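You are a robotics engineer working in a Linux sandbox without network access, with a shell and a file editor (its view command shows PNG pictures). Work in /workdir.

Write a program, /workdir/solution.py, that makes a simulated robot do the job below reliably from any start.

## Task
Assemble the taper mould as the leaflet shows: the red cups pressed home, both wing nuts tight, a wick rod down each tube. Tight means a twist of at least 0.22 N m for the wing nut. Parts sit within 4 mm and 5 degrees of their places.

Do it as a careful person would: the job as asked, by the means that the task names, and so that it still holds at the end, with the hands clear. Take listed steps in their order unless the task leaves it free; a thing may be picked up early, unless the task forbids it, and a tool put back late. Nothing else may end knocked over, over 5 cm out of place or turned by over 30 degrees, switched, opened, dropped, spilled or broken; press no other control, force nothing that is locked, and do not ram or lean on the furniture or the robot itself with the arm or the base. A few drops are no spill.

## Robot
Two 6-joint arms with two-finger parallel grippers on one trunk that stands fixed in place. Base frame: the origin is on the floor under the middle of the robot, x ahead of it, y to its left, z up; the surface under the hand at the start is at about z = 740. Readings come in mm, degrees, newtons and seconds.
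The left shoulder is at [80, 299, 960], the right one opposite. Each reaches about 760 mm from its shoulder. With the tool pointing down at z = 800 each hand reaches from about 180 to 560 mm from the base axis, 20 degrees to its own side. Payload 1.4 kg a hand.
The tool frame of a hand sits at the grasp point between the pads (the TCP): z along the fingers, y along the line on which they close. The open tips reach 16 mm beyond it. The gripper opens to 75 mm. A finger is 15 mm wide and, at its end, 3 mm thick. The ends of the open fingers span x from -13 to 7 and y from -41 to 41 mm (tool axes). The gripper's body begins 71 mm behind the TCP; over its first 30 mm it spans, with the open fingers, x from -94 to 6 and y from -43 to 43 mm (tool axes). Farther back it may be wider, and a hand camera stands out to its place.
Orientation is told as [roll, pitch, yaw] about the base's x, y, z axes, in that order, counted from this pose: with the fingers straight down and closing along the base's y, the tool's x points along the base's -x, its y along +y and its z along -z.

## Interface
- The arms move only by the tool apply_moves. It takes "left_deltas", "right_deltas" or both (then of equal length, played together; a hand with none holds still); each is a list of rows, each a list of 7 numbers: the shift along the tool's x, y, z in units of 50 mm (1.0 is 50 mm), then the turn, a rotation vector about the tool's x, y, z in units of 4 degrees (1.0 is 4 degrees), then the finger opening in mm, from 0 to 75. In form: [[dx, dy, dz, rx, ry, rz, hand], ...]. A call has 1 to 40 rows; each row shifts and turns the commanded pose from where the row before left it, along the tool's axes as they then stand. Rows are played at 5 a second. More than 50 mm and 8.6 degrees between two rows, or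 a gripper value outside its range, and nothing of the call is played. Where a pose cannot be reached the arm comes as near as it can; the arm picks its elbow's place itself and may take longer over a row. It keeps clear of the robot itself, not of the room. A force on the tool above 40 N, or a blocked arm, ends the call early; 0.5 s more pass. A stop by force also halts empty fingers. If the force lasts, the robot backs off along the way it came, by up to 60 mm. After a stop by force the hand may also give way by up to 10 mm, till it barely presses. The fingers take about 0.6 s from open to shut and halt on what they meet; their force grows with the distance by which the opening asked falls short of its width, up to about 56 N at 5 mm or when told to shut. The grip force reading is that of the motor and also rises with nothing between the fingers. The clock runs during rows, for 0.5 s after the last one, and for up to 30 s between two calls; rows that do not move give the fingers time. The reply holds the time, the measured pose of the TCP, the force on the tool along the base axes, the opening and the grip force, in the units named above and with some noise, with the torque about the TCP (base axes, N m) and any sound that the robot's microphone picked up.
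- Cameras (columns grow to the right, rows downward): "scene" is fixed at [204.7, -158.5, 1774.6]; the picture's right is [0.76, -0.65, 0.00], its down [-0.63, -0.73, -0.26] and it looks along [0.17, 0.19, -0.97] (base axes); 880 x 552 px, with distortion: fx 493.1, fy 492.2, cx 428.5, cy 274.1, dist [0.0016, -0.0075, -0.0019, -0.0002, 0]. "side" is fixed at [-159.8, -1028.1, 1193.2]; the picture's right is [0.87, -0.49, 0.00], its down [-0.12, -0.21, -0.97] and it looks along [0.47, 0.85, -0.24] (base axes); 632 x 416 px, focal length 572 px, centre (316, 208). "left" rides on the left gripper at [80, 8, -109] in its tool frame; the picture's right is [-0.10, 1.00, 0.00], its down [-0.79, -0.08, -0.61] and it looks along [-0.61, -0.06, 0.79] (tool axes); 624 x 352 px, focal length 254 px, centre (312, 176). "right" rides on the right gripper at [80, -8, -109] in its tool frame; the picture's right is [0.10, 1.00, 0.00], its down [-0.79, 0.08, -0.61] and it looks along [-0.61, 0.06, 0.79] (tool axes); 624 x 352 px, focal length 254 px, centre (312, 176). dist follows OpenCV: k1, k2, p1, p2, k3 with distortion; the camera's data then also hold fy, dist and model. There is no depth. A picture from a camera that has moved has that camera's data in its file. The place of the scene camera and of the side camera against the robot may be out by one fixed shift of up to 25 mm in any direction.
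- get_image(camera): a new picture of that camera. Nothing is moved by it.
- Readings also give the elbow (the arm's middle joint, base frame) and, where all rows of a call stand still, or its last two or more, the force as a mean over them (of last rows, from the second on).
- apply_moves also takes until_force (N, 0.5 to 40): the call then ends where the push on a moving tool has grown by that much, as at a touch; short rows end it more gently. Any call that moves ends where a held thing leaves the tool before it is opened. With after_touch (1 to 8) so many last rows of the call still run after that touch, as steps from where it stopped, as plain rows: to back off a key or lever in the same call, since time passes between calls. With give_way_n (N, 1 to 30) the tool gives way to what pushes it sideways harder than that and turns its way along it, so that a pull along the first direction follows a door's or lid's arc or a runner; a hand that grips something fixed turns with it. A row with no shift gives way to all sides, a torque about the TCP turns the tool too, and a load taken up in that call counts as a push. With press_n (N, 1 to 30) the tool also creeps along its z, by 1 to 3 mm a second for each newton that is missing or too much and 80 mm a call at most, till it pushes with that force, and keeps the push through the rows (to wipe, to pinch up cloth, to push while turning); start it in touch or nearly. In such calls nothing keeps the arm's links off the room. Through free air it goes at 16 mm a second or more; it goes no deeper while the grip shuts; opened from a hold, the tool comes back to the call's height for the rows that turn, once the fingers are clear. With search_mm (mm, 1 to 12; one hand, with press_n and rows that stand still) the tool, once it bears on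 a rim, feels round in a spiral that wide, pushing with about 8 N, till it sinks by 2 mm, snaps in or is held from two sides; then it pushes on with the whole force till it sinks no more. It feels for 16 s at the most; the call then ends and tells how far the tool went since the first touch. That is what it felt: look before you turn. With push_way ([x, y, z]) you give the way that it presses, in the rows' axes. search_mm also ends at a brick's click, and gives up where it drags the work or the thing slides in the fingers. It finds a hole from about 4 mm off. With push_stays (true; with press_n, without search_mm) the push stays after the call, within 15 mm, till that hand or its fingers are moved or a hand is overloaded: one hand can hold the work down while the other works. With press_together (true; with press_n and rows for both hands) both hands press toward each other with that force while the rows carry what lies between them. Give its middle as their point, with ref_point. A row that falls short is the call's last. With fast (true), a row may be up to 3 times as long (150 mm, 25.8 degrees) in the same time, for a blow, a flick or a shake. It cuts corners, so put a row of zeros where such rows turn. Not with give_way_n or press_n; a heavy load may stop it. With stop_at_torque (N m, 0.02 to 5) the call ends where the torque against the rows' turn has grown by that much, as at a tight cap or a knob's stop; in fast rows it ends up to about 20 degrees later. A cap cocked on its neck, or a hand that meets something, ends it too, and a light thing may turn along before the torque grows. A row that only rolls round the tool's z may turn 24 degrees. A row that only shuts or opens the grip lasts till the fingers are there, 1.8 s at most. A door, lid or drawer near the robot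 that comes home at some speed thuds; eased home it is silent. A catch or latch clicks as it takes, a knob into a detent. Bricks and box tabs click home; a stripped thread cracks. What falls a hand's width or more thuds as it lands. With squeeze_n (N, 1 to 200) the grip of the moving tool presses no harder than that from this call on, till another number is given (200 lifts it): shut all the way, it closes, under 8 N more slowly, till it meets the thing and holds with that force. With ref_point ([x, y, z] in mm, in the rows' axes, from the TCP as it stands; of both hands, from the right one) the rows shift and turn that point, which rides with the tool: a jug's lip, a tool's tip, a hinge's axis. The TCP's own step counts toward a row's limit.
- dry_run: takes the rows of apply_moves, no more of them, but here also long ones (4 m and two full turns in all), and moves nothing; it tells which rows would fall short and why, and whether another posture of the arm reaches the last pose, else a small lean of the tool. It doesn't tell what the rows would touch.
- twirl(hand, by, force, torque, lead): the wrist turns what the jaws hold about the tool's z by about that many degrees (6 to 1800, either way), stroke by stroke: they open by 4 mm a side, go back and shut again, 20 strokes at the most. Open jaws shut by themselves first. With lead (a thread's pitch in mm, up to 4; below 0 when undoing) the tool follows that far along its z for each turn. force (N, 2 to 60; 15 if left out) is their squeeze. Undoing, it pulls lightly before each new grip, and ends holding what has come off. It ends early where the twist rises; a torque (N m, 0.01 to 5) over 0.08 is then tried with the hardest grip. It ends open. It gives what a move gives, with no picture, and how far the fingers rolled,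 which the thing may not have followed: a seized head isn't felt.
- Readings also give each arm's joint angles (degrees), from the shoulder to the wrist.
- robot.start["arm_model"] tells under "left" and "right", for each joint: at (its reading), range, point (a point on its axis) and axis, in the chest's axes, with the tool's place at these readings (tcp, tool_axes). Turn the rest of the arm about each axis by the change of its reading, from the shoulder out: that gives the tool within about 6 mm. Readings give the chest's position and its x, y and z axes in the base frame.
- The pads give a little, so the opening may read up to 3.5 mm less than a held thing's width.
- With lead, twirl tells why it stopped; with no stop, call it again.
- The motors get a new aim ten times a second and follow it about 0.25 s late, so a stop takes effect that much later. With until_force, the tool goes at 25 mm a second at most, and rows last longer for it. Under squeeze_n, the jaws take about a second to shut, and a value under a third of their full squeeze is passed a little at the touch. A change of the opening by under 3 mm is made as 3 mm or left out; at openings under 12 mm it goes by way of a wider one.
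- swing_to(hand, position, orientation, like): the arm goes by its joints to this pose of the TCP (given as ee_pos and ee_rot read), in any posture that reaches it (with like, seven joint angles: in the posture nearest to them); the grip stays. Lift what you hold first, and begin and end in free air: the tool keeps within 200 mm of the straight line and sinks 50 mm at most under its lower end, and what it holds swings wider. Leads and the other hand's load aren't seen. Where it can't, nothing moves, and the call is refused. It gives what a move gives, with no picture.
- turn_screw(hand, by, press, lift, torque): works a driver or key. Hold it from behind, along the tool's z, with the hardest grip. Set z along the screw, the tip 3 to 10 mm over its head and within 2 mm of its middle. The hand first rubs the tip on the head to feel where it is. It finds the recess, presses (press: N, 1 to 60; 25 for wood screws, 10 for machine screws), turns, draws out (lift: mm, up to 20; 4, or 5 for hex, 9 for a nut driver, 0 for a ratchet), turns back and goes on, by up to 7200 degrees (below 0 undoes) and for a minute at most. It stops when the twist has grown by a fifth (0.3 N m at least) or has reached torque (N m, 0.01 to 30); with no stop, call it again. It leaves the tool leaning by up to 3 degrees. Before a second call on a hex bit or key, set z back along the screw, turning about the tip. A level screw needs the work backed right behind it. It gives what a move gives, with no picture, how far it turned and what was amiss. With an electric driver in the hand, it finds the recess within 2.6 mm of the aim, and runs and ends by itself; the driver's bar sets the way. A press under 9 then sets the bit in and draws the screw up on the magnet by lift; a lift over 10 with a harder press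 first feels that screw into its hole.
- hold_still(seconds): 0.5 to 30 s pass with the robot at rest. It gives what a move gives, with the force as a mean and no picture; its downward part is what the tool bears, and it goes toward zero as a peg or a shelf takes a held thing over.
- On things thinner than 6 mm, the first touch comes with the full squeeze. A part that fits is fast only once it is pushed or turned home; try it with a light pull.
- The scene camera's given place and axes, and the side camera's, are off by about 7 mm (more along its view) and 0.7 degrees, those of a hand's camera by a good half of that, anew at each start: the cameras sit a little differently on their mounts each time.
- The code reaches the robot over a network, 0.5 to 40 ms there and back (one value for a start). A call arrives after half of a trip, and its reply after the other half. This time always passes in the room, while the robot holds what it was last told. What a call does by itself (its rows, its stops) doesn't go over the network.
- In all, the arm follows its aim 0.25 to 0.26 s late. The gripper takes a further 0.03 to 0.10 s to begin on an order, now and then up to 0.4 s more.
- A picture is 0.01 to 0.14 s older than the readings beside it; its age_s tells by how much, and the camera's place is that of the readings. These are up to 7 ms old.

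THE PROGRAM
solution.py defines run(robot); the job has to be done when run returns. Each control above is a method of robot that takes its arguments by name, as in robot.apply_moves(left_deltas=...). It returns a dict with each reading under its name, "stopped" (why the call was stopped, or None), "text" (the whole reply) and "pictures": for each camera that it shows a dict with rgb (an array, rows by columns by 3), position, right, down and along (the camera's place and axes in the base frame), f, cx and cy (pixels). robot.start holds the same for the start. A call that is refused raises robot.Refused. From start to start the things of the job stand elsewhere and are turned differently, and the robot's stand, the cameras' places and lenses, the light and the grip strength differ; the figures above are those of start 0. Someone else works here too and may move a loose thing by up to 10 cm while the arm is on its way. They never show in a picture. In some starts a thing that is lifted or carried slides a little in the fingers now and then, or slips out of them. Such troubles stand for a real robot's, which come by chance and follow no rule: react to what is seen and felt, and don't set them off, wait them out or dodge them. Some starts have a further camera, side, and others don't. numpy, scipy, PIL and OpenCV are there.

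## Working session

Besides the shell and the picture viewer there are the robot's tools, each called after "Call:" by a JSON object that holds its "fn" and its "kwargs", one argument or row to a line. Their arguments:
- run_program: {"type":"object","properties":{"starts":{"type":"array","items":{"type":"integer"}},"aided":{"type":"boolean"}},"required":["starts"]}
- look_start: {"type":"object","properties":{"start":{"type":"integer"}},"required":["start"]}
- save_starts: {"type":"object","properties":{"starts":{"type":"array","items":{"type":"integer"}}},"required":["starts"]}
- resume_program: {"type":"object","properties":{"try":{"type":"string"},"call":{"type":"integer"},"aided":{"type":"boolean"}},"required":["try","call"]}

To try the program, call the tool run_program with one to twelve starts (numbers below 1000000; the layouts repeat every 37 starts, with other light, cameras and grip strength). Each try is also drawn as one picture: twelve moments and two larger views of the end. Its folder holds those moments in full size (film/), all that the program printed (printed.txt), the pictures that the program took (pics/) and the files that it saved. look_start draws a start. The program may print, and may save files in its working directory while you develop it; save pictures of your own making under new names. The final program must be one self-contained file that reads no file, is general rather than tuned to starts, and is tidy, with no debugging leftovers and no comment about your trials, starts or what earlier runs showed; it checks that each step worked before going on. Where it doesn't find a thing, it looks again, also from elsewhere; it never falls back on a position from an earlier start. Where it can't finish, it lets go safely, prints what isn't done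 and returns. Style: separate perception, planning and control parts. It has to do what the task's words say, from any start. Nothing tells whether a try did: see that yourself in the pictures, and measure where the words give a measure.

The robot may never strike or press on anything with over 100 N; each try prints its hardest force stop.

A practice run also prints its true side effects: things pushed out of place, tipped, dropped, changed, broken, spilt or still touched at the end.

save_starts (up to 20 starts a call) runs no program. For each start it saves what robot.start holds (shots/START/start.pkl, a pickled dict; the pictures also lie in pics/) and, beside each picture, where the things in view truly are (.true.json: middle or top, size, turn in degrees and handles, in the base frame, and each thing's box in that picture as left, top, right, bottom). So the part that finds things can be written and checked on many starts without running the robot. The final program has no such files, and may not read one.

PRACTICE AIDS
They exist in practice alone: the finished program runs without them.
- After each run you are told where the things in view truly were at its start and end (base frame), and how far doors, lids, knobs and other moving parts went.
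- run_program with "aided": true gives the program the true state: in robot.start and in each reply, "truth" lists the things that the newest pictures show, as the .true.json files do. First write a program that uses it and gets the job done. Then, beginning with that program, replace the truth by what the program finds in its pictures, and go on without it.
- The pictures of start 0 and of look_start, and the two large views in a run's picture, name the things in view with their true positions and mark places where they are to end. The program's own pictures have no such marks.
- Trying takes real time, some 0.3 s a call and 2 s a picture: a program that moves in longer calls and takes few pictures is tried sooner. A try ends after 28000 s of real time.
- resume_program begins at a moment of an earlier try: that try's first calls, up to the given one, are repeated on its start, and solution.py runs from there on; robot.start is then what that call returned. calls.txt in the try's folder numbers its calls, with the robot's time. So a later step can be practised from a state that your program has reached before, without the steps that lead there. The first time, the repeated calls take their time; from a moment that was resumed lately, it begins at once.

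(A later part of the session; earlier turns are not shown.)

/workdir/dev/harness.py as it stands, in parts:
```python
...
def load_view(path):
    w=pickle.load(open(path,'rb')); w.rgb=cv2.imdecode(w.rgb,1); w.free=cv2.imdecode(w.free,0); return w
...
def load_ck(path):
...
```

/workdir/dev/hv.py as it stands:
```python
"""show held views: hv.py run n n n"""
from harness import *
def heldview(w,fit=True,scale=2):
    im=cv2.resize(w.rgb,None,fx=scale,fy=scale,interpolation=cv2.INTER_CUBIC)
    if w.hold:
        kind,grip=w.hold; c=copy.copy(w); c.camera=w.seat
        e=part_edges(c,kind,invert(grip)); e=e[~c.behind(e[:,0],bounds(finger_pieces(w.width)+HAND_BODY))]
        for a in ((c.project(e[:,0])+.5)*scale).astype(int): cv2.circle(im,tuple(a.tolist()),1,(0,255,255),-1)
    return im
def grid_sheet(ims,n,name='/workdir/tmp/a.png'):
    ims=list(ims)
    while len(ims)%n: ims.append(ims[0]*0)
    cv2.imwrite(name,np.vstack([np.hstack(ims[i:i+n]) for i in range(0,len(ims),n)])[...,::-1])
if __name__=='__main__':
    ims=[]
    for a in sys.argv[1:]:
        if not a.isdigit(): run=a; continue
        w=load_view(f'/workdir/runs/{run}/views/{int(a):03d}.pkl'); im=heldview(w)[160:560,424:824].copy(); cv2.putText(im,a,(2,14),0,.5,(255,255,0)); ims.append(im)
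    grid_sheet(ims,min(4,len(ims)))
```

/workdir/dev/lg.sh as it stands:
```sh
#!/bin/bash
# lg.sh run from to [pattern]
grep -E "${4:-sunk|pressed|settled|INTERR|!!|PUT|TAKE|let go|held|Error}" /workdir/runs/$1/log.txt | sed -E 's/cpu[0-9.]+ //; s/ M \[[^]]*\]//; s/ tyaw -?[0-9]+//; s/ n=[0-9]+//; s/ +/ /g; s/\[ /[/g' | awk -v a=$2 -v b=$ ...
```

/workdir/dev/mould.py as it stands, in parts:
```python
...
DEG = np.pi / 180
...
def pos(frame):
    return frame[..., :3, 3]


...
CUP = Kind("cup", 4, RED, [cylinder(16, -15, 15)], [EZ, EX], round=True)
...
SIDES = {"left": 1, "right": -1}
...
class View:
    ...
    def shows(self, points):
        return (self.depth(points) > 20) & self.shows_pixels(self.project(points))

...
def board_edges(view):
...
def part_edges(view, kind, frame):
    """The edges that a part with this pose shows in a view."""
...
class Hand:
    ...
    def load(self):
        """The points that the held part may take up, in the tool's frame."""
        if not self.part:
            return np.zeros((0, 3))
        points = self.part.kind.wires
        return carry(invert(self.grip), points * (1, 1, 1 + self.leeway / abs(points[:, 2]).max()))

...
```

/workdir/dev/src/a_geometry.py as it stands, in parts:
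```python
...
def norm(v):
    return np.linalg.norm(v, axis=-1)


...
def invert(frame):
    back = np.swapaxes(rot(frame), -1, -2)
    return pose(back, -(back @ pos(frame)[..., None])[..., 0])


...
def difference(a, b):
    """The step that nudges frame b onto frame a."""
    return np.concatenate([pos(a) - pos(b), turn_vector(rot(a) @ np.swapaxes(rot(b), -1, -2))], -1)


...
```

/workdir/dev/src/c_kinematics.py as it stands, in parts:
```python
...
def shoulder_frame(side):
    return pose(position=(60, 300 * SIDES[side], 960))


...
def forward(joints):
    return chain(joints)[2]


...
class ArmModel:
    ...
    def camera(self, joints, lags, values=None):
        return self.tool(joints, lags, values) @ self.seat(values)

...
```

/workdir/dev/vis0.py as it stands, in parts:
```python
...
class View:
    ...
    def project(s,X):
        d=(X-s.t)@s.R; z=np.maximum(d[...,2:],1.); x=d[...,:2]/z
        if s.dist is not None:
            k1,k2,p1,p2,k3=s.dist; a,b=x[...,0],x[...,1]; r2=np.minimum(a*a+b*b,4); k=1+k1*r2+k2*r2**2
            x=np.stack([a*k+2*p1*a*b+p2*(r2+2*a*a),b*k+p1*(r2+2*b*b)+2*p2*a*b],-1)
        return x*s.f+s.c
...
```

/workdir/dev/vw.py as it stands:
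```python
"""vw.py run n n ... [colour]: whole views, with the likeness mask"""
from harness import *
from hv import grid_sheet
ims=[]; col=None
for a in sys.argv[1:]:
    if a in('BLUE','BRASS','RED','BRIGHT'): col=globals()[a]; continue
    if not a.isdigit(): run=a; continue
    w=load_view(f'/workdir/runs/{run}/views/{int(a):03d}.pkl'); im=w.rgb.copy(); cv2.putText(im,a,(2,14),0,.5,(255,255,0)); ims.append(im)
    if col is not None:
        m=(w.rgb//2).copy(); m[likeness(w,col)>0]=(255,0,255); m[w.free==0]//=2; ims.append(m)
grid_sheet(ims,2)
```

```bash
cd /workdir/dev; cat src/c_kinematics.py; python3 vw.py 030_start123 56 57 58 59 60 61
```

```text
# ======================================================================================================
# Kinematics
# ======================================================================================================
# Joints are counted alike for both arms: azimuth, shoulder, elbow, wrist pitch, wrist lean, roll. At zero
# the upper arm stands upright, the forearm points ahead and the fingers point down.

SIDES = {"left": 1, "right": -1}
SHOULDER_OFFSET, UPPER_ARM, FOREARM, WRIST_LINK = 20.0, 264.0, 252.24, 74.0
WRIST_TO_TCP = np.array([44.0, 0.0, 166.3])
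FINGERS_DOWN = np.diag([-1.0, 1.0, -1.0])
JOINT_ZERO = np.array([0, 0, 103.76, 76.24, 90, 0]) * DEG
JOINT_LOW = np.array([-148, -88, 2, -88, 2, -118]) * DEG - JOINT_ZERO
JOINT_HIGH = np.array([148, 118, 175, 88, 178, 118]) * DEG - JOINT_ZERO
LINK_WEIGHTS = np.array([1.4, 1.0, 0.45, 0.4, 0.7]) * 9.81e-3


def shoulder_frame(side):
    return pose(position=(60, 300 * SIDES[side], 960))


def read_pose(position, angles):
    return pose(Rotation.from_euler("xyz", angles, degrees=True).as_matrix() @ FINGERS_DOWN, position)


def pose_angles(frame):
    return Rotation.from_matrix(rot(frame) @ FINGERS_DOWN).as_euler("xyz", degrees=True)


def read_joints(side, angles):
    mirror = SIDES[side]
    return (np.delete(angles, 2) * DEG - JOINT_ZERO) * [-mirror, 1, 1, 1, mirror, mirror]


def chain(joints):
    """Points and axes of the six joints, and the tool's pose, in the shoulder's frame."""
    azimuth, shoulder, elbow, pitch, lean, roll = np.moveaxis(joints, -1, 0)
    plane = about(EZ, azimuth)
    upper, fore, link = (plane @ about(EY, a) for a in (shoulder, shoulder + elbow, shoulder + elbow + pitch))
    tool = link @ about(EX, lean) @ about(EZ, roll) @ FINGERS_DOWN
    points = np.cumsum([0 * plane[..., 0], SHOULDER_OFFSET * plane[..., 0], UPPER_ARM * upper[..., 2],
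                        FOREARM * fore[..., 0], -WRIST_LINK * link[..., 2], 0 * plane[..., 0]], 0)
    axes = [plane[..., 2], plane[..., 1], plane[..., 1], plane[..., 1], link[..., 0], -tool[..., 2]]
    return np.moveaxis(points, 0, -2), np.stack(axes, -2), pose(tool, points[-1] + tool @ WRIST_TO_TCP)


def forward(joints):
    return chain(joints)[2]


def inverse(tool):
    """Joints for tool poses in the shoulder's frame, and how much farther the arm could stretch."""
    wrist = pos(tool) - rot(tool) @ WRIST_TO_TCP
    azimuth = np.arctan2(wrist[..., 1], wrist[..., 0])
    m = about(EZ, -azimuth) @ rot(tool) @ FINGERS_DOWN
    pitch = np.arctan2(m[..., 0, 2], m[..., 2, 2])
    out = norm(wrist[..., :2]) - SHOULDER_OFFSET + WRIST_LINK * np.sin(pitch)
    up = wrist[..., 2] + WRIST_LINK * np.cos(pitch)
    span = np.hypot(out, up)
    bend = np.arccos(np.clip((span ** 2 - UPPER_ARM ** 2 - FOREARM ** 2) / (2 * UPPER_ARM * FOREARM), -1, 1))
    shoulder = np.arctan2(out, up) - np.arctan2(FOREARM * np.sin(bend), UPPER_ARM + FOREARM * np.cos(bend))
    elbow = bend - np.pi / 2
    joints = [azimuth, shoulder, elbow, pitch - shoulder - elbow, -np.arcsin(np.clip(m[..., 1, 2], -1, 1)),
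              np.arctan2(m[..., 1, 0], m[..., 1, 1])]
    return np.stack(joints, -1), UPPER_ARM + FOREARM - span


def jacobian(joints, point=(0, 0, 0)):
    """Shift of a point that rides with the tool, and the tool's turn, for each joint (6 x 6)."""
    points, axes, tool = chain(joints)
    lever = carry(tool, point)[..., None, :] - points
    return np.swapaxes(np.concatenate([np.cross(axes, lever), axes], -1), -1, -2)


def gravity_torques(joints):
    """The torque in N m that the arm's own weight puts on each joint."""
    points, axes, tool = chain(joints)
    hand = points[..., 4:5, :] + (rot(tool) @ (5, 0, 70))[..., None, :]
    centres = np.concatenate([(points[..., 1:4, :] + points[..., 2:5, :]) / 2, points[..., 4:5, :], hand], -2)
    beyond = np.arange(5) >= np.array([0, 0, 1, 2, 4, 4])[:, None]
    levers = ((centres[..., None, :, :] - points[..., None, :]) * (beyond * LINK_WEIGHTS)[..., None]).sum(-2)
    return (np.cross(levers, -EZ) * axes).sum(-1)


class ArmModel:
    """Where an arm and its camera truly are for given readings; learnt from sightings of the board.

    The unknowns are the shoulder's pose, the joints' offsets, their sag under the arm's weight, their play
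    (which takes the side on which they lag behind their command), and the camera's seat on the hand.
    """

    BASE, OFFSET, SAG, PLAY, SEAT = (slice(i, i + 6) for i in range(0, 30, 6))
    EXPECTED = np.r_[0, 0, 0, np.r_[0, -0.9, 0, np.zeros(6), 0, 0.045, 0.03, 0.4, 0.65, 0.05,
                                    -0.16, -0.045, -0.02, -0.015, -0.05, -0.04] * DEG, np.zeros(6)]
    SPREAD = np.r_[18, 18, 8, np.r_[0.6, 0.6, 1.0, 1.5, 1.0, 1.0, 4.0, 3.0, 4.0, 0.01, 0.04, 0.04, 0.25, 0.3, 0.3,
                                    0.03, 0.02, 0.03, 0.03, 0.03, 0.04] * DEG, 4, 4, 4, np.full(3, 0.45 * DEG)]
    UNEXPLAINED = np.diag(np.r_[np.full(3, 0.35), np.full(3, 0.06 * DEG)] ** 2)

    def __init__(self, shoulder, camera_seat):
        self.nominal_shoulder, self.nominal_seat = shoulder, camera_seat
        self.values, self.covariance = self.EXPECTED.copy(), np.diag(self.SPREAD ** 2)
        self.sightings, self.seat_sightings = [], []

    def shoulder(self, values=None):
        return nudged(self.nominal_shoulder, (self.values if values is None else values)[..., self.BASE])

    def seat(self, values=None):
        return nudged(self.nominal_seat, (self.values if values is None else values)[..., self.SEAT])

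    def play(self, lags, values=None):
        return (self.values if values is None else values)[..., self.PLAY] * np.tanh(lags / (0.15 * DEG))

    def joint_errors(self, joints, lags=0.0, values=None):
        v = self.values if values is None else values
        return v[..., self.OFFSET] + v[..., self.SAG] * gravity_torques(joints) + self.play(lags, values)

    def tool(self, joints, lags=0.0, values=None):
        return self.shoulder(values) @ forward(joints + self.joint_errors(joints, lags, values))

    def camera(self, joints, lags, values=None):
        return self.tool(joints, lags, values) @ self.seat(values)

    def solve(self, tool):
        """The joint readings at which the tool truly has these poses, and the stretch that is left."""
        joints, stretch = inverse(invert(self.shoulder()) @ tool)
        return joints - self.joint_errors(joints), stretch

    def _camera_slopes(self, joints, lags):
        steps = np.diag(self.SPREAD * 1e-3)
        moved = self.camera(joints[..., None, :], lags[..., None, :], self.values + steps)
        change = difference(moved, self.camera(joints, lags)[..., None, :, :]) / np.diag(steps)[:, None]
        return np.swapaxes(change, -1, -2)

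    def _unexplained(self, joints, lags):
        """What the model leaves open; more where a joint is held back, as at its end."""
        strains = self._camera_slopes(joints, lags)[:, self.OFFSET] * 0.5 * np.maximum(abs(lags) - 3 * DEG, 0)
        return self.UNEXPLAINED + strains @ strains.T

    def camera_doubt(self, joints, lags):
        slopes = self._camera_slopes(joints, lags)
        return slopes @ self.covariance @ slopes.T + self._unexplained(joints, lags)

    def learn_seat(self, seat, information):
        self.seat_sightings.append((seat, information))
        self._refit()

    def learn(self, joints, lags, camera, information):
        weight = np.linalg.solve(np.eye(6) + information @ self._unexplained(joints, lags), information)
        self.sightings.append((joints, lags, camera, weight))
        del self.sightings[12:-48]
        self._refit()

    def _refit(self):
        """Sightings count the more, the nearer their posture is to the latest one and the better they agree."""
        for _ in range(3):
            normal = np.diag(self.SPREAD ** -2.0)
            pull = normal @ (self.EXPECTED - self.values)
            for seat, information in self.seat_sightings:
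                weight = information / len(self.seat_sightings)
                normal[self.SEAT, self.SEAT] += weight
                pull[self.SEAT] += weight @ difference(seat, self.seat())
            if self.sightings:
                joints, lags, cameras, weights = map(np.array, zip(*self.sightings))
                slopes, errors = self._camera_slopes(joints, lags), difference(cameras, self.camera(joints, lags))
                weights = weights / (1 + (norm(joints - joints[-1]) / (20 * DEG)) ** 2)[:, None, None]
                misfit = np.einsum("ni,nij,nj->n", errors, weights, errors)
                weights = weights / (1 + misfit / (20 + 3 * np.median(misfit)))[:, None, None]
                weighted = np.swapaxes(slopes, 1, 2) @ weights
                normal += (weighted @ slopes).sum(0)
                pull += (weighted @ errors[..., None]).sum(0)[:, 0]
            self.covariance = np.linalg.inv(normal)
            self.values = self.values + self.covariance @ pull
```

View /workdir/tmp/a.png

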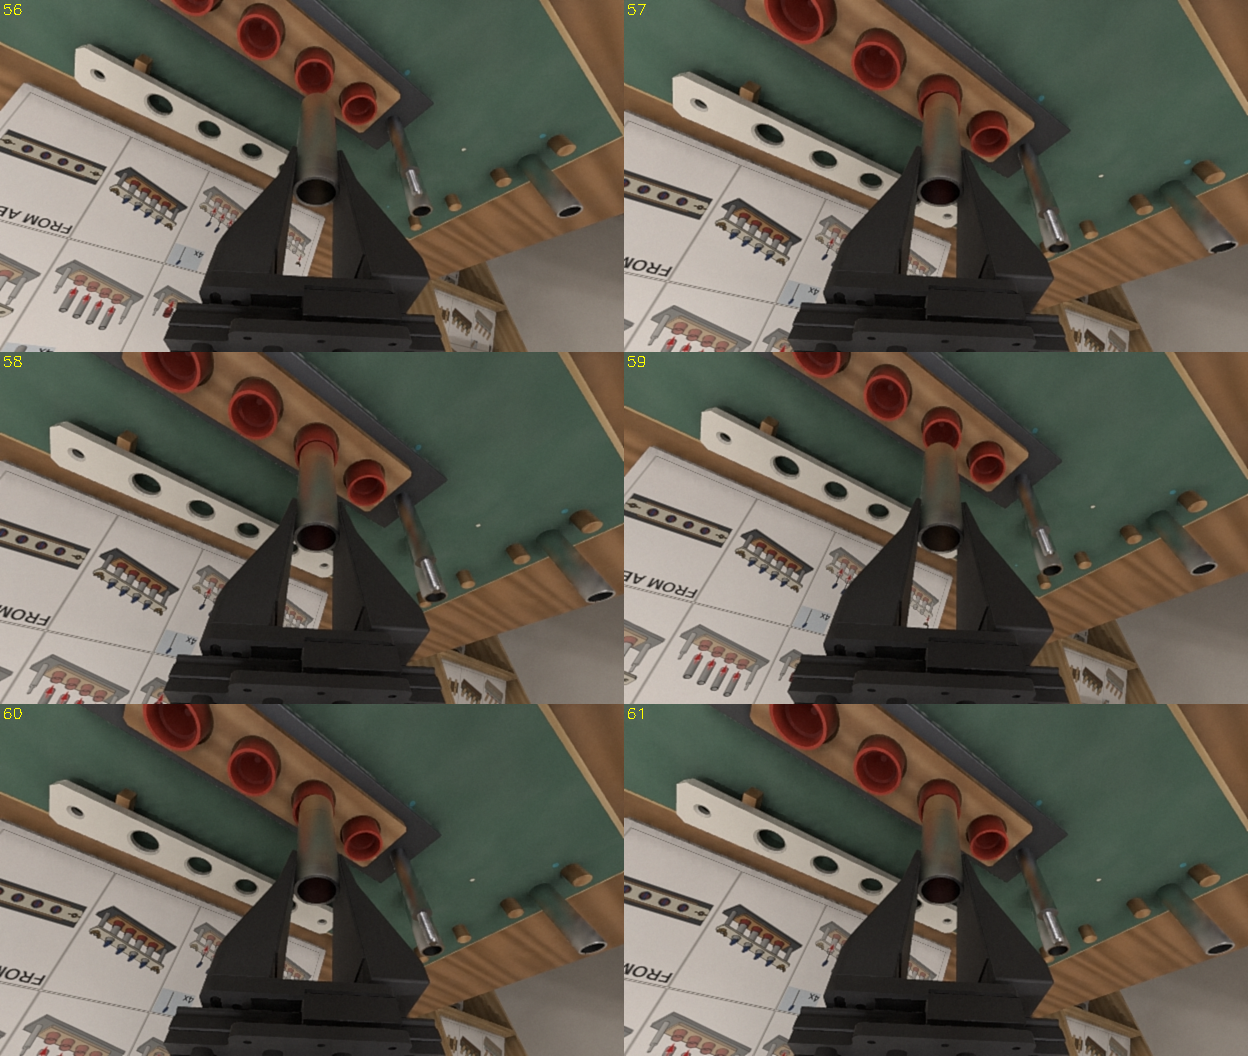

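```bash
cd /workdir/dev; cat > ov.py <<'EOF'
"""ov.py run n n ...: views with the board's edges and the believed parts"""
from harness import *
from hv import grid_sheet
ims=[]; S=1
for a in sys.argv[1:]:
    if a.startswith('x'): S=float(a[1:]); continue
    if not a.isdigit(): run=a; continue
    w=load_view(f'/workdir/runs/{run}/views/{int(a):03d}.pkl'); im=cv2.resize(w.rgb,None,fx=S,fy=S,interpolation=cv2.INTER_CUBIC)
    e=board_edges(w); e=e[w.shows(e[:,0])]
    for p in ((w.project(e[:,0])+.5)*S).astype(int): cv2.circle(im,tuple(p.tolist()),1,(0,255,255),-1)
    for k,f,pl in w.parts:
        if w.shows(pos(f)):
            for p in ((w.project(part_edges(w,k,f)[:,0])+.5)*S).astype(int): cv2.circle(im,tuple(np.clip(p,-99,9999).tolist()),1,(255,255,0) if pl is None else (255,0,255),-1)
    cv2.putText(im,a,(2,14),0,.5,(255,255,0)); ims.append(im)
    print(a,[(t[0].name[:3],t[1].round(0).tolist(),t[3]) for t in w.truth if t[0] and abs(t[1][0])<60 and abs(t[1][1])<160])
grid_sheet(ims,2 if S<=1.1 else 1)
EOF
python3 ov.py 030_start123 x2 57 58; python3 - <<'EOF'
from harness import *
for n in (35,41,48,50,52,56,58,62,70,77,78,83,86):
    w=load_view(f'/workdir/runs/030_start123/views/{n:03d}.pkl')
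    print(n,[(t[1].round(0).tolist()[:2]) for t in w.truth if t[0] is CUP and abs(t[1][0])<60 and abs(t[1][1])<160])
EOF
```

```text
57 [('tub', [-4.0, 24.0, 841.0], 0), ('cup', [0.0, -78.0, 782.0], 0), ('cup', [0.0, 26.0, 782.0], 0), ('cup', [0.0, -26.0, 782.0], 0), ('cup', [0.0, 78.0, 782.0], 0)]
58 [('tub', [-2.0, 24.0, 839.0], 0), ('cup', [0.0, -78.0, 782.0], 0), ('cup', [0.0, 26.0, 782.0], 0), ('cup', [0.0, -26.0, 782.0], 0), ('cup', [0.0, 78.0, 782.0], 0)]
35 [[0.0, -78.0], [0.0, 25.0], [0.0, -26.0]]
41 [[0.0, -78.0], [0.0, 26.0], [0.0, -26.0], [0.0, 78.0]]
48 [[0.0, -78.0], [0.0, 26.0], [0.0, -26.0], [-5.0, 78.0]]
50 [[0.0, -78.0], [0.0, 26.0], [0.0, -26.0], [-5.0, 76.0]]
52 [[0.0, -78.0], [0.0, 26.0], [0.0, -26.0], [0.0, 78.0]]
56 [[0.0, -78.0], [0.0, 26.0], [0.0, -26.0], [0.0, 78.0]]
58 [[0.0, -78.0], [0.0, 26.0], [0.0, -26.0], [0.0, 78.0]]
62 [[0.0, -78.0], [0.0, 26.0], [0.0, -26.0], [0.0, 78.0]]
70 [[0.0, -78.0], [0.0, 26.0], [0.0, -26.0], [0.0, 78.0]]
77 [[0.0, -78.0], [0.0, 26.0], [0.0, -26.0], [0.0, 78.0]]
78 [[0.0, -78.0], [0.0, 26.0], [0.0, -26.0], [0.0, 78.0]]
83 [[0.0, -78.0], [0.0, 26.0], [0.0, -26.0], [0.0, 78.0]]
86 [[0.0, -78.0], [0.0, 26.0], [0.0, -26.0], [0.0, 78.0]]
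```

View /workdir/tmp/a.png

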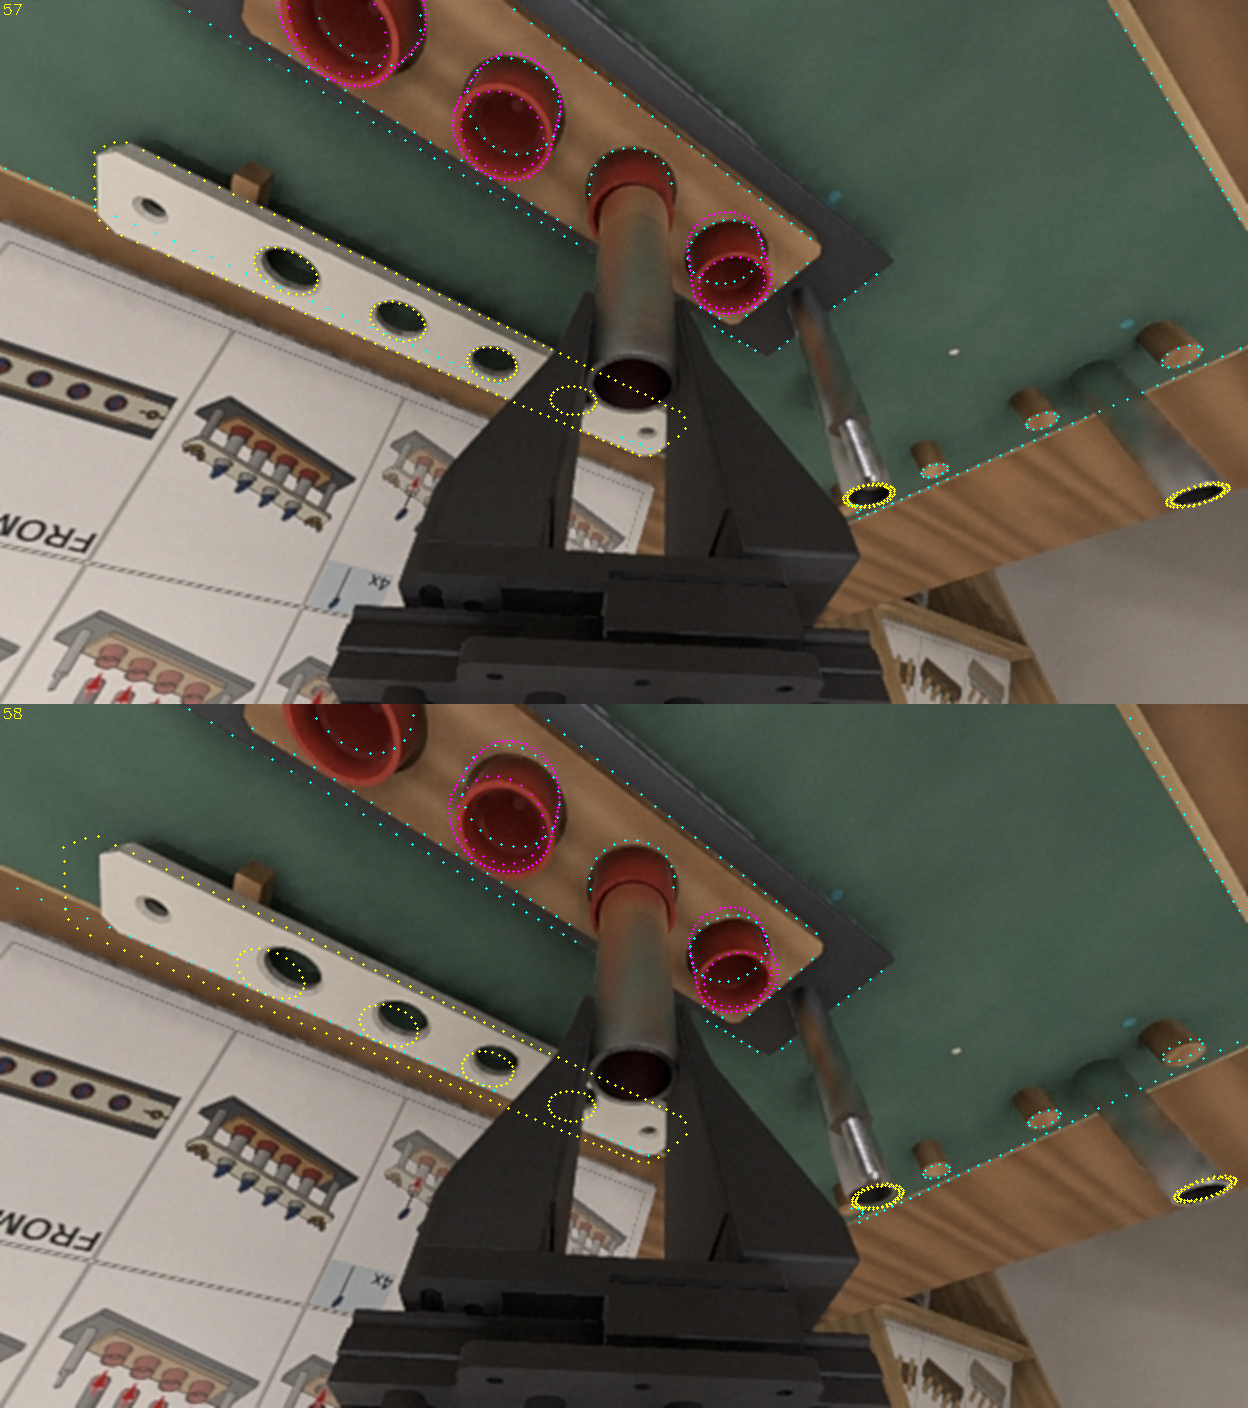

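```bash
cd /workdir/dev; W=170 ./lg.sh 030_start123 0 260 'settled|look|FAILED' | head -120; python3 - <<'EOF'
from harness import *
rec=pickle.load(open('/workdir/runs/030_start123/rec.pkl','rb'))
for r in rec:
    if 245<=r[0]<=262: print(r[0],round(r[1]),r[2][0],'q',(r[4]/DEG).round(1),'lag',((r[3]-r[4])/DEG).round(2).tolist(),'bias',(r[5]/DEG).round(2).tolist())
EOF
```

```text
 8 14 look0 l 291/360 s1 m[-0. 0. -0.]
 10 19 look1 l 208/226 s1 m[-0. -0. -0.]
 12 25 look2 l 105/116 s0 m[-0. -0. -0.]
 14 29 look3 l 332/368 s1 m[0. 0.2 0.1]
 16 33 look4 l 310/318 s4 m[0.1 0.1 -0.1]
 18 38 look5 l 319/383 s3 m[-0. 0.1 -0. ]
 20 40 look6 l 225/293 s1 m[-0.1 0.2 -0.1]
 23 48 look7 r 290/335 s7 m[-21.3 4.5 2. ]
 25 54 look8 r 304/402 s47 m[0.1 -0. 0.3]
 27 62 look9 r 100/139 s6 m[-1.4 0.1 1.7]
 29 66 look10 r 368/435 s24 m[0.3 -0.3 0.8]
 31 70 look11 r 353/368 s13 m[0.2 -0.1 0.2]
 33 74 look12 r 331/385 s9 m[0.2 -0.1 0.2]
 35 77 look13 r 347/382 s25 m[-0.2 0.1 2. ]
 37 82 look14 r 237/283 s12 m[0.3 -0.5 0.3]
 39 84 look15 r 180/226 s8 m[0.4 -0.3 0.4]
 41 89 settled [-0.2 -0.1 -0.1] tcp [-103.6 38.7 798.9] sl 0 F [1.1 -0.6 0.3] w 47.9 g 0
 44 94 look16 r 134/190 s6 m[0.4 -0. 0. ] hf 77/105 s6 d[0. 0.1 2.1 -0. -3.5 0. ] held cup [-102.3 40.2 768. ] tilt 1 err [0.7 1.2 0. ] ttilt 0
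 47 98 look17 r 217/243 s0 m[-2.8 -1.3 0.9] hf 82/110 s5 d[0.8 0.2 1.4 -1.1 -2.4 0.1] held cup [-5. -27.1 797.1] tilt 1 err [5. 1.9 -1.9] ttilt 1
 51 108 settled [-3.7 -1.5 -5. ] tcp [-4.8 -27.7 806.3] sl 1 F [2.3 1. 0.1] w 31.4 g 9
 52 108 look18 r 208/229 s0 m[-2. -1.1 0.2] hf 83/110 s6 d[1.4 0. 0.6 -0.8 -3.9 -0. ] held cup [-5.2 -28.4 791.8] tilt 1 err [4.8 1.6 -0.2] ttilt 1
 54 113 settled [-0.3 0.3 -0.5] tcp [-1.7 -26.2 810.7] sl 0 F [-0.1 0.5 0.2] w 31.4 g 8
 55 113 look19 r 190/245 s22 m[-1.1 -0.4 0.1] hf 75/111 s7 d[2.5 0.1 -0.4 -1.1 -2.5 0. ] held cup [-1.1 -26.1 796.5] tilt 0 err [3.9 1.9 -0.5] ttilt 1
 57 116 look20 r 198/232 s19 m[-0.8 -1. 0.4] hf 72/107 s5 d[0.8 -0.1 1.1 0.2 -3.7 -0.1] held cup [2.6 -24.4 783.5] tilt 1 err [3.6 1.6 -1.5] ttilt 1
 64 128 look21 r 166/264 s15 m[-1.1 -0.5 -0.5]
 66 132 look22 r 134/212 s31 m[0.2 0.6 1. ]
 68 134 look23 r 95/152 s41 m[-1.3 -0.6 -0.8]
 71 141 settled [-0.4 -0.1 -1. ] tcp [-134.9 158. 797.8] sl 1 F [0.1 0.7 0.7] w 47.9 g 0
 74 146 look24 r 93/145 s12 m[-0. -0.6 -0.1] hf 78/106 s5 d[-1.4 0.2 0.6 -0.5 -3.6 0.2] held cup [-134.4 158.4 767.2] tilt 0 err [-0.4 1.4 -0.8] ttilt 1
 77 152 look25 r 216/235 s11 m[0.3 0.3 0.7] hf 79/105 s2 d[-0.5 -0. -0.2 0. -2.4 0.1] held cup [-0.1 -75.7 804.2] tilt 0 err [-0.1 -0.7 -1.8] ttilt 0
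 81 161 settled [0.5 -0.6 0.3] tcp [-1.7 -79. 811.1] sl 1 F [0.2 1. -0.1] w 26.6 g 6
 82 161 look26 r 204/228 s8 m[0.5 0.5 0.2] hf 73/105 s1 d[-0.2 -0.1 -0.5 0.1 -2. 0.2] held cup [0.7 -78.4 797.4] tilt 0 err [-0.3 -0.4 -0.6] ttilt 1
 84 165 look27 r 198/215 s16 m[1. 0.2 0.6] hf 73/108 s3 d[0.5 -0.1 -1.5 0.4 -2.1 0.1] held cup [-1. -78.1 784.7] tilt 0 err [-1. -0.1 -1.3] ttilt 1
 91 176 look28 r 211/241 s13 m[0.6 1. 0. ]
 94 186 look29 l 123/184 s1 m[0. -0. -0.]
 96 188 look30 l 66/135 s0 m[-0. 0.1 0.1]
 98 193 settled [-0.6 0.2 0.8] tcp [16.7 375. 801.6] sl 30 F [0.8 0. 0.1] w 47.9 g 0
 101 198 look31 l 42/109 s0 m[0. 0. -0.] hf 82/107 s15 d[-2.9 -0.4 3.4 0.1 -1.4 0.1] held cup [23. 372.9 767.7] tilt 0 err [-0. -0.1 -0.3] ttilt 0
 104 205 look32 l 205/240 s2 m[0.1 0.2 0.1] hf 67/109 s7 d[-0.9 -0.1 2.9 -0.4 -0.4 0.3] held cup [-0.8 25.9 800. ] tilt 0 err [-0.8 0.9 3. ] ttilt 0
 108 214 settled [0.8 -1.5 1. ] tcp [-3.2 28.3 815.8] sl 30 F [1.3 -0.8 0.5] w 31.1 g 8
 109 214 look33 l 200/235 s1 m[0.1 0.1 0. ] hf 54/110 s6 d[-0.9 -0.2 2.5 -0.5 0.4 0.4] held cup [0.9 24.6 798. ] tilt 0 err [-1.1 0.6 2. ] ttilt 0
 113 222 settled [1.2 0.6 1.7] tcp [-2.8 30.2 816.5] sl 30 F [-2. 1.8 -0.6] w 31.1 g 9
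 114 222 look34 l 200/237 s5 m[-0.3 -0.5 0.2] hf 62/110 s6 d[-1. -0.2 2.7 -0.6 -0.2 0.4] held cup [1.1 26.2 799. ] tilt 0 err [0.1 1.2 2. ] ttilt 1
 118 237 look35 l 171/207 s5 m[-0.5 -0.6 0.1] hf 59/110 s4 d[1. -0.2 2.1 0.4 -0.3 -0.1] held cup [0.3 26.9 785.4] tilt 1 err [0.3 1.9 2.4] ttilt 1
 125 248 look36 l 199/236 s1 m[-0.3 -0.1 -0. ]
 131 256 LOOK FAILED
 136 259 LOOK FAILED
 139 265 settled [0.5 0.2 1.2] tcp [147.5 364.4 800.3] sl 45 F [-0.6 -0.5 0.1] w 48.4 g 0
 145 273 LOOK FAILED
 148 279 look37 l 88/134 s4 m[0. 0.2 0.1] hf 56/86 s2 d[-1. -0.1 1.3 0.1 0.3 0. ] held cup [-1.2 77.3 801.2] tilt 0 err [-1.2 -0.7 0.2] ttilt 0
 150 284 settled [-0.1 0.1 0.4] tcp [-8.6 75.6 812.8] sl 45 F [-0.7 0.1 0.9] w 31.6 g 9
 151 284 look38 l 92/124 s2 m[-0. -0. -0.1] hf 66/86 s2 d[-0.5 0. 1.3 -0.1 -1.3 0.2] held cup [-0.1 77.9 797.4] tilt 0 err [-1.1 -0.1 0.4] ttilt 1
 155 298 look39 l 67/103 s1 m[-0. 0.2 -0. ] hf 48/86 s0 d[-0.3 0. 0.4 0.1 0.5 -0.1] held cup [-0.6 77.4 783.3] tilt 1 err [-0.6 -0.6 0.3] ttilt 0
 158 301 look40 l 79/131 s1 m[-0.1 -0.3 -0.1]
 161 314 look41 r 114/172 s3 m[-0.5 -0.3 0.4]
 164 320 settled [-5.4 -1.6 -1.9] tcp [-5.9 77.6 811.1] sl 2 F [-0.6 -0.7 -0.5] w 47.9 g 0
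 180 353 LOOK FAILED
 181 355 settled [0.3 -0.7 -1.9] tcp [-120.5 133.5 787.8] sl 1 F [0. 0.7 -0.7] w 31.1 g 37
 186 363 look42 r 131/168 s8 m[-0.7 -0.7 0.2]
 188 364 look43 r 84/118 s6 m[-0.8 -0. -0. ]
 190 369 settled [-0.7 -0.2 -1.1] tcp [-120. 134.4 797.7] sl 0 F [-0.9 -0.4 0.1] w 47.9 g 0
 193 374 look44 r 81/113 s1 m[0. -0.2 0.1] hf 83/107 s6 d[-0.7 0.2 1.9 -0.1 -3.7 -0. ] held cup [-118.5 135.2 767.8] tilt 0 err [0.5 1.2 -0.2] ttilt 0
 202 395 look45 r 134/161 s17 m[-0.9 -0.8 -0. ]
 204 397 look46 r 93/122 s7 m[0.1 -0.7 0.4]
 207 404 settled [-2.1 -1.3 -3.2] tcp [-109.5 125.8 795.6] sl 0 F [-0.5 -1.6 0.5] w 48.4 g 0
 210 409 look47 r 88/114 s4 m[0.4 -0.3 0. ] hf 83/106 s5 d[-0. 0.3 1.5 -0. -3.4 0.1] held cup [-107.3 128.3 767.8] tilt 0 err [0.7 1.3 -0.2] ttilt 1
 213 417 look48 r 123/175 s29 m[-1.9 -0.4 0. ] hf 63/110 s3 d[1.4 0.2 -0.1 -0.6 -1.9 0. ] held cup [-1.4 78.8 795.7] tilt 1 err [3.6 0.8 -1.3] ttilt 1
 217 426 settled [0.8 0.8 4.3] tcp [0.6 78.9 818.4] sl 1 F [0.4 0.2 -0.2] w 31.6 g 5
 218 426 look49 r 134/181 s16 m[-1.1 -0.3 0. ] hf 65/110 s3 d[1.8 0.1 -0.6 0. -1.6 -0. ] held cup [0.1 78.8 801.2] tilt 0 err [2.1 1.8 -0.8] ttilt 0
 222 434 settled [-2.9 -0.8 -4. ] tcp [-2.6 77.4 810.2] sl 1 F [-0.5 0.1 -0.4] w 31.6 g 6
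 223 434 look50 r 123/170 s7 m[-0.6 -0.1 -0.2] hf 70/110 s3 d[1.4 0.2 -0.2 -0.7 -1.9 0. ] held cup [-3.1 77.2 792.8] tilt 1 err [1.9 1.2 -0.2] ttilt 1
 225 438 look51 r 127/166 s3 m[-0.5 -0.2 0. ] hf 71/107 s4 d[0.3 -0. 0.6 0.4 -3.5 -0.1] held cup [0.9 78.6 783.6] tilt 0 err [1.9 0.6 -0.4] ttilt 0
 233 451 look52 r 125/187 s4 m[-0.6 -0.3 0. ]
 236 459 look53 r 97/121 s18 m[-1.5 -0.9 -0.1]
 238 460 look54 r 84/113 s20 m[-0.7 -0.7 -0.5]
 241 467 settled [-0.7 0.2 3. ] tcp [-146.5 227.5 840.9] sl 8 F [-0.9 0.4 0.6] w 39.2 g 0
 244 472 look55 r 72/84 s3 m[0.1 -0.4 0.2] hf 50/64 s3 d[0.1 -0. 1.9 0.2 0.5 -0. ] held tube [-145. 230.6 794.3] tilt 0 err [-0. 1.6 0.3] ttilt 1
 247 477 look56 r 143/233 s18 m[-0. 0.4 0.9] hf 47/64 s4 d[0.4 0.1 2.3 0. 0.8 -0. ] held tube [1.3 28.9 880.1] tilt 0 err [3.3 0.9 0.1] ttilt 1
 252 488 settled [-1.8 0.5 -1. ] tcp [-3.6 25.3 869.5] sl 7 F [-2. -1.6 0.5] w 22.7 g 25
 253 488 look57 r 181/218 s13 m[-0.4 -0.6 -0.8] hf 35/64 s1 d[-0.1 0.1 0.7 -0.1 -1.4 0. ] held tube [-1.8 26.3 842.8] tilt 0 err [2.2 2.3 1.8] ttilt 0
 257 497 settled [1.5 0.4 1.1] tcp [-0.8 25.1 871.6] sl 8 F [0.1 0.6 0. ] w 22.7 g 24
 258 497 look58 r 165/220 s1 m[4.3 1.1 -6.4] hf 37/60 s2 d[0. 0. 0. 0. 0. 0.] held tube [1.4 26.2 840.2] tilt 1 err [3.4 2.2 1.2] ttilt 0
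245 473 r q [ 58.1  60.4 -65.2 -13.6   0.5  15.1] lag [-0.07, 1.2, -1.57, 0.79, -0.05, 0.09] bias [0.0, -0.18, -0.06, -0.09, -0.05, 0.08]
246 477 r q [ 27.6  49.7 -57.3 -11.3  -1.8   0.8] lag [-0.25, -0.52, 0.08, 0.14, -0.39, -0.45] bias [0.0, -0.18, -0.06, -0.09, -0.05, 0.08]
248 479 r q [ 27.7  49.6 -48.7 -19.   -1.8   0.6] lag [-0.37, -1.26, 0.39, -0.26, 0.01, -0.22] bias [0.0, -0.18, -0.06, -0.09, -0.05, 0.08]
249 481 r q [ 27.4  49.2 -47.5 -19.8  -2.3   0.7] lag [-0.14, -0.16, -0.53, 0.22, -0.21, -0.01] bias [0.0, -0.18, -0.06, -0.09, -0.05, 0.08]
250 484 r q [ 27.4  49.2 -48.1 -19.6  -1.9   0.7] lag [-0.1, -0.14, -0.22, 0.12, -0.02, 0.02] bias [0.0, -0.18, -0.33, 0.09, -0.15, 0.02]
251 486 r q [ 27.4  49.1 -48.4 -19.4  -1.8   0.7] lag [-0.1, 0.02, 0.06, 0.02, 0.06, 0.09] bias [0.0, -0.16, -0.29, 0.11, -0.1, 0.02]
252 488 r q [ 27.5  49.1 -47.6 -19.8  -1.7   0.8] lag [-0.21, 0.03, -0.55, 0.3, 0.02, -0.01] bias [0.0, -0.09, -0.15, 0.07, -0.03, 0.05]
254 490 r q [ 27.4  49.  -47.8 -19.4  -2.    0.7] lag [-0.14, 0.23, -0.51, 0.08, -0.03, -0.01] bias [0.0, -0.04, -0.32, 0.17, -0.01, 0.03]
255 492 r q [ 27.5  49.1 -47.8 -19.9  -1.8   0.6] lag [-0.24, 0.25, -0.69, 0.51, 0.05, 0.12] bias [0.0, 0.12, -0.42, 0.11, -0.02, 0.01]
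256 495 r q [ 27.4  49.  -48.3 -19.2  -2.    0.6] lag [-0.12, 0.43, -0.27, -0.11, -0.11, 0.13] bias [0.0, 0.17, -0.52, 0.27, 0.0, 0.05]
257 497 r q [ 27.4  49.4 -48.5 -19.5  -1.7   0.7] lag [-0.1, 0.11, 0.07, 0.02, -0.01, 0.13] bias [0.0, 0.27, -0.41, 0.12, -0.04, 0.08]
259 501 r q [ 27.4  51.2 -51.3 -17.5  -1.6   0.8] lag [-0.15, 0.19, 1.43, -1.02, 0.07, 0.13] bias [0.0, 0.21, -0.23, 0.09, -0.03, 0.1]
260 509 r q [ 27.4  50.9 -50.6 -17.3  -1.9   0.8] lag [-0.09, 1.03, -0.4, 0.66, 0.25, 0.04] bias [0.0, 0.21, -0.23, 0.09, -0.03, 0.1]
261 512 r q [ 27.4  50.7 -50.3 -17.6  -1.8   0.8] lag [-0.07, 0.72, 0.38, -1.0, 0.36, 0.05] bias [0.0, 0.21, -0.23, 0.09, -0.03, 0.1]
262 520 r q [ 27.3  51.1 -50.9 -16.7  -1.6   1. ] lag [-0.02, 0.81, -0.02, 0.0, 0.27, -0.08] bias [0.0, 0.21, -0.23, 0.09, -0.03, 0.1]
```

```bash
cd /workdir/dev; cat > t62.py <<'EOF'
"""picture's camera vs. last readings"""
import sys,json,glob
from harness import *
for run in sys.argv[1:]:
    R=f'/workdir/runs/{run}'
    cks=sorted(glob.glob(f'{R}/ck/*.pkl'),key=lambda f:int(f.split('/')[-1][:-4]))
    job,c,base=load_ck(cks[3])
    recs=pickle.load(open(f'{R}/rec.pkl','rb'))
    calls=[l.split() for l in open(f'{R}/calls.txt') if l[0].isdigit()]
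    gets=[int(l[0]) for l in calls if l[3]=='get_image']
    pics=sorted([f for f in glob.glob(f'{R}/pics/*.png') if not f.split('/')[-1].startswith('000')],key=lambda f:int(f.split('/')[-1].split('_')[0]))
    for side in SIDES:
        arm=job.hands[side].arm; rec=[r for r in recs if r[2]==side]; D=[]
        for g,f in zip(gets,pics):
            if side not in f.split('/')[-1]: continue
            r=[r for r in rec if r[0]<=g]
            if not r: continue
            r=r[-1]; p=json.load(open(f[:-3]+'json')); p['rgb']=np.zeros((2,2,3))
            d=difference(View(p).camera@invert(arm.model.nominal_seat),shoulder_frame(side)@forward(r[4]))/[1,1,1,DEG,DEG,DEG]
            D.append(np.r_[norm(d[:3]),norm(d[3:]),p.get('age_s',0)])
            if len(sys.argv)==2 and side=='right' and g<300: print(g,d.round(2).tolist(),p.get('age_s'))
        D=np.array(D); print(run,side,len(D),'mm',np.percentile(D[:,0],[50,90,100]).round(2).tolist(),'deg',np.percentile(D[:,1],[50,90,100]).round(2).tolist(),'age',np.percentile(D[:,2],[0,50,100]).round(2).tolist())
EOF
python3 t62.py 030_start123 | tail -40; python3 t62.py $(cd ../runs; ls -d 030_*)
```

```text
35 [0.06, -0.28, -0.01, -0.0, 0.0, -0.04] 0.033
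37 [0.14, -0.18, -0.2, -0.01, -0.03, 0.01] 0.032
39 [-0.06, 0.05, 0.2, 0.02, -0.07, -0.03] 0.02
44 [0.24, -0.23, -0.23, -0.0, -0.04, -0.02] 0.02
47 [0.89, 0.34, 0.62, 0.07, -0.15, -0.03] 0.027
52 [0.32, -0.3, 0.05, 0.01, -0.05, -0.02] 0.019
55 [-0.02, -0.13, -0.3, 0.0, -0.06, -0.04] 0.045
57 [0.03, -0.27, -0.19, 0.06, 0.01, -0.04] 0.047
64 [0.22, -0.31, -0.45, 0.01, 0.02, -0.05] 0.021
66 [0.04, -0.28, -0.02, 0.04, -0.0, -0.03] 0.029
68 [0.11, -0.22, -0.24, -0.01, -0.06, -0.0] 0.035
74 [0.02, -0.4, -0.13, -0.01, -0.05, -0.03] 0.032
77 [-0.09, -0.3, -0.02, 0.02, -0.01, -0.06] 0.031
82 [-0.18, -0.19, -0.13, 0.01, 0.01, -0.06] 0.033
84 [-0.22, -0.25, -0.33, -0.03, -0.01, -0.02] 0.022
91 [0.18, -0.01, -0.26, 0.07, -0.04, -0.05] 0.033
161 [0.27, -0.22, -0.41, 0.05, -0.0, 0.0] 0.021
177 [-0.17, -0.81, 0.43, 0.01, -0.04, -0.0] 0.016
179 [0.32, -0.4, -0.28, -0.01, -0.06, -0.03] 0.016
186 [0.17, -0.37, 0.26, 0.01, -0.04, -0.02] 0.021
188 [0.01, -0.36, -0.2, -0.0, 0.0, -0.06] 0.037
193 [-0.08, -0.19, -0.21, -0.03, -0.04, -0.01] 0.045
202 [0.05, -0.33, -0.15, -0.02, -0.04, -0.07] 0.034
204 [0.15, -0.27, -0.09, 0.01, -0.06, -0.05] 0.044
210 [0.08, -0.41, -0.2, -0.03, -0.02, -0.01] 0.045
213 [0.2, 0.18, -0.18, 0.09, 0.0, -0.05] 0.047
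218 [0.15, -0.1, -0.21, 0.05, 0.01, -0.04] 0.032
223 [0.56, -0.0, -0.44, 0.08, 0.04, -0.03] 0.03
225 [0.11, 0.33, -0.14, 0.09, 0.0, 0.0] 0.031
233 [0.06, 0.03, -0.31, 0.09, 0.03, -0.03] 0.035
236 [0.36, 0.22, -0.06, 0.11, -0.12, -0.04] 0.03
238 [0.2, -0.21, -0.51, -0.03, -0.1, -0.06] 0.032
244 [0.1, -0.3, 0.01, 0.02, -0.11, -0.04] 0.042
247 [0.2, -0.17, -0.57, 0.01, -0.02, -0.04] 0.042
253 [0.0, -0.83, -0.27, -0.0, 0.01, -0.11] 0.045
258 [-0.02, -0.25, -0.24, -0.02, -0.0, -0.06] 0.044
274 [0.23, -0.5, -0.53, 0.02, 0.05, -0.05] 0.047
280 [-0.04, -0.09, -0.56, 0.02, -0.01, 0.01] 0.028
285 [0.17, -0.24, -0.42, -0.01, -0.01, -0.03] 0.034
030_start123 right 206 mm [0.39, 0.68, 1.86] deg [0.08, 0.15, 0.35] age [0.02, 0.03, 0.05]
030_start123 left 52 mm [0.51, 0.9, 1.24] deg [0.08, 0.16, 0.21] age [0.02, 0.03, 0.05]
030_start123 right 206 mm [0.39, 0.68, 1.86] deg [0.08, 0.15, 0.35] age [0.02, 0.03, 0.05]
030_start124 left 72 mm [0.86, 1.58, 1.87] deg [0.08, 0.13, 0.18] age [0.02, 0.04, 0.05]
030_start124 right 126 mm [0.37, 0.59, 0.85] deg [0.07, 0.13, 0.16] age [0.02, 0.03, 0.05]
030_start128 left 100 mm [0.86, 1.3, 1.45] deg [0.09, 0.14, 0.17] age [0.06, 0.08, 0.1]
030_start128 right 38 mm [0.34, 0.65, 0.82] deg [0.05, 0.07, 0.1] age [0.06, 0.08, 0.09]
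030_start129 left 94 mm [0.53, 1.22, 1.72] deg [0.08, 0.17, 0.23] age [0.02, 0.04, 0.05]
030_start129 right 72 mm [0.37, 0.54, 0.76] deg [0.14, 0.19, 0.22] age [0.02, 0.04, 0.05]
030_start134 left 285 mm [0.87, 1.19, 1.74] deg [0.08, 0.12, 0.2] age [0.01, 0.03, 0.05]
030_start134 right 101 mm [0.42, 0.67, 2.19] deg [0.09, 0.13, 0.27] age [0.01, 0.03, 0.05]
030_start135 left 122 mm [0.68, 1.74, 2.41] deg [0.09, 0.17, 0.27] age [0.01, 0.03, 0.04]
030_start135 right 63 mm [0.43, 0.92, 1.13] deg [0.13, 0.19, 0.21] age [0.02, 0.03, 0.05]
030_start139 left 69 mm [0.48, 1.13, 1.38] deg [0.05, 0.08, 0.11] age [0.01, 0.03, 0.05]
030_start139 right 123 mm [0.39, 0.72, 0.92] deg [0.05, 0.08, 0.15] age [0.01, 0.03, 0.05]
030_start140 left 75 mm [0.51, 1.06, 1.45] deg [0.07, 0.12, 0.2] age [0.02, 0.03, 0.05]
030_start140 right 117 mm [0.34, 0.55, 1.07] deg [0.07, 0.11, 0.2] age [0.02, 0.03, 0.05]
030_start141 left 54 mm [0.85, 1.82, 2.1] deg [0.13, 0.2, 0.26] age [0.02, 0.03, 0.05]
030_start141 right 122 mm [0.4, 0.8, 1.06] deg [0.09, 0.15, 0.18] age [0.02, 0.03, 0.05]
030_start142 left 54 mm [0.82, 1.22, 1.35] deg [0.05, 0.1, 0.12] age [0.07, 0.09, 0.11]
030_start142 right 107 mm [0.32, 0.6, 0.98] deg [0.09, 0.15, 0.2] age [0.07, 0.09, 0.1]
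030_start143 left 61 mm [0.84, 1.52, 1.91] deg [0.07, 0.1, 0.16] age [0.02, 0.04, 0.05]
030_start143 right 111 mm [0.66, 1.0, 1.59] deg [0.12, 0.17, 0.21] age [0.02, 0.03, 0.05]
030_start147 left 257 mm [1.03, 1.25, 1.52] deg [0.08, 0.1, 0.14] age [0.02, 0.04, 0.06]
030_start147 right 7 mm [0.4, 0.64, 0.7] deg [0.06, 0.07, 0.07] age [0.02, 0.03, 0.05]
```

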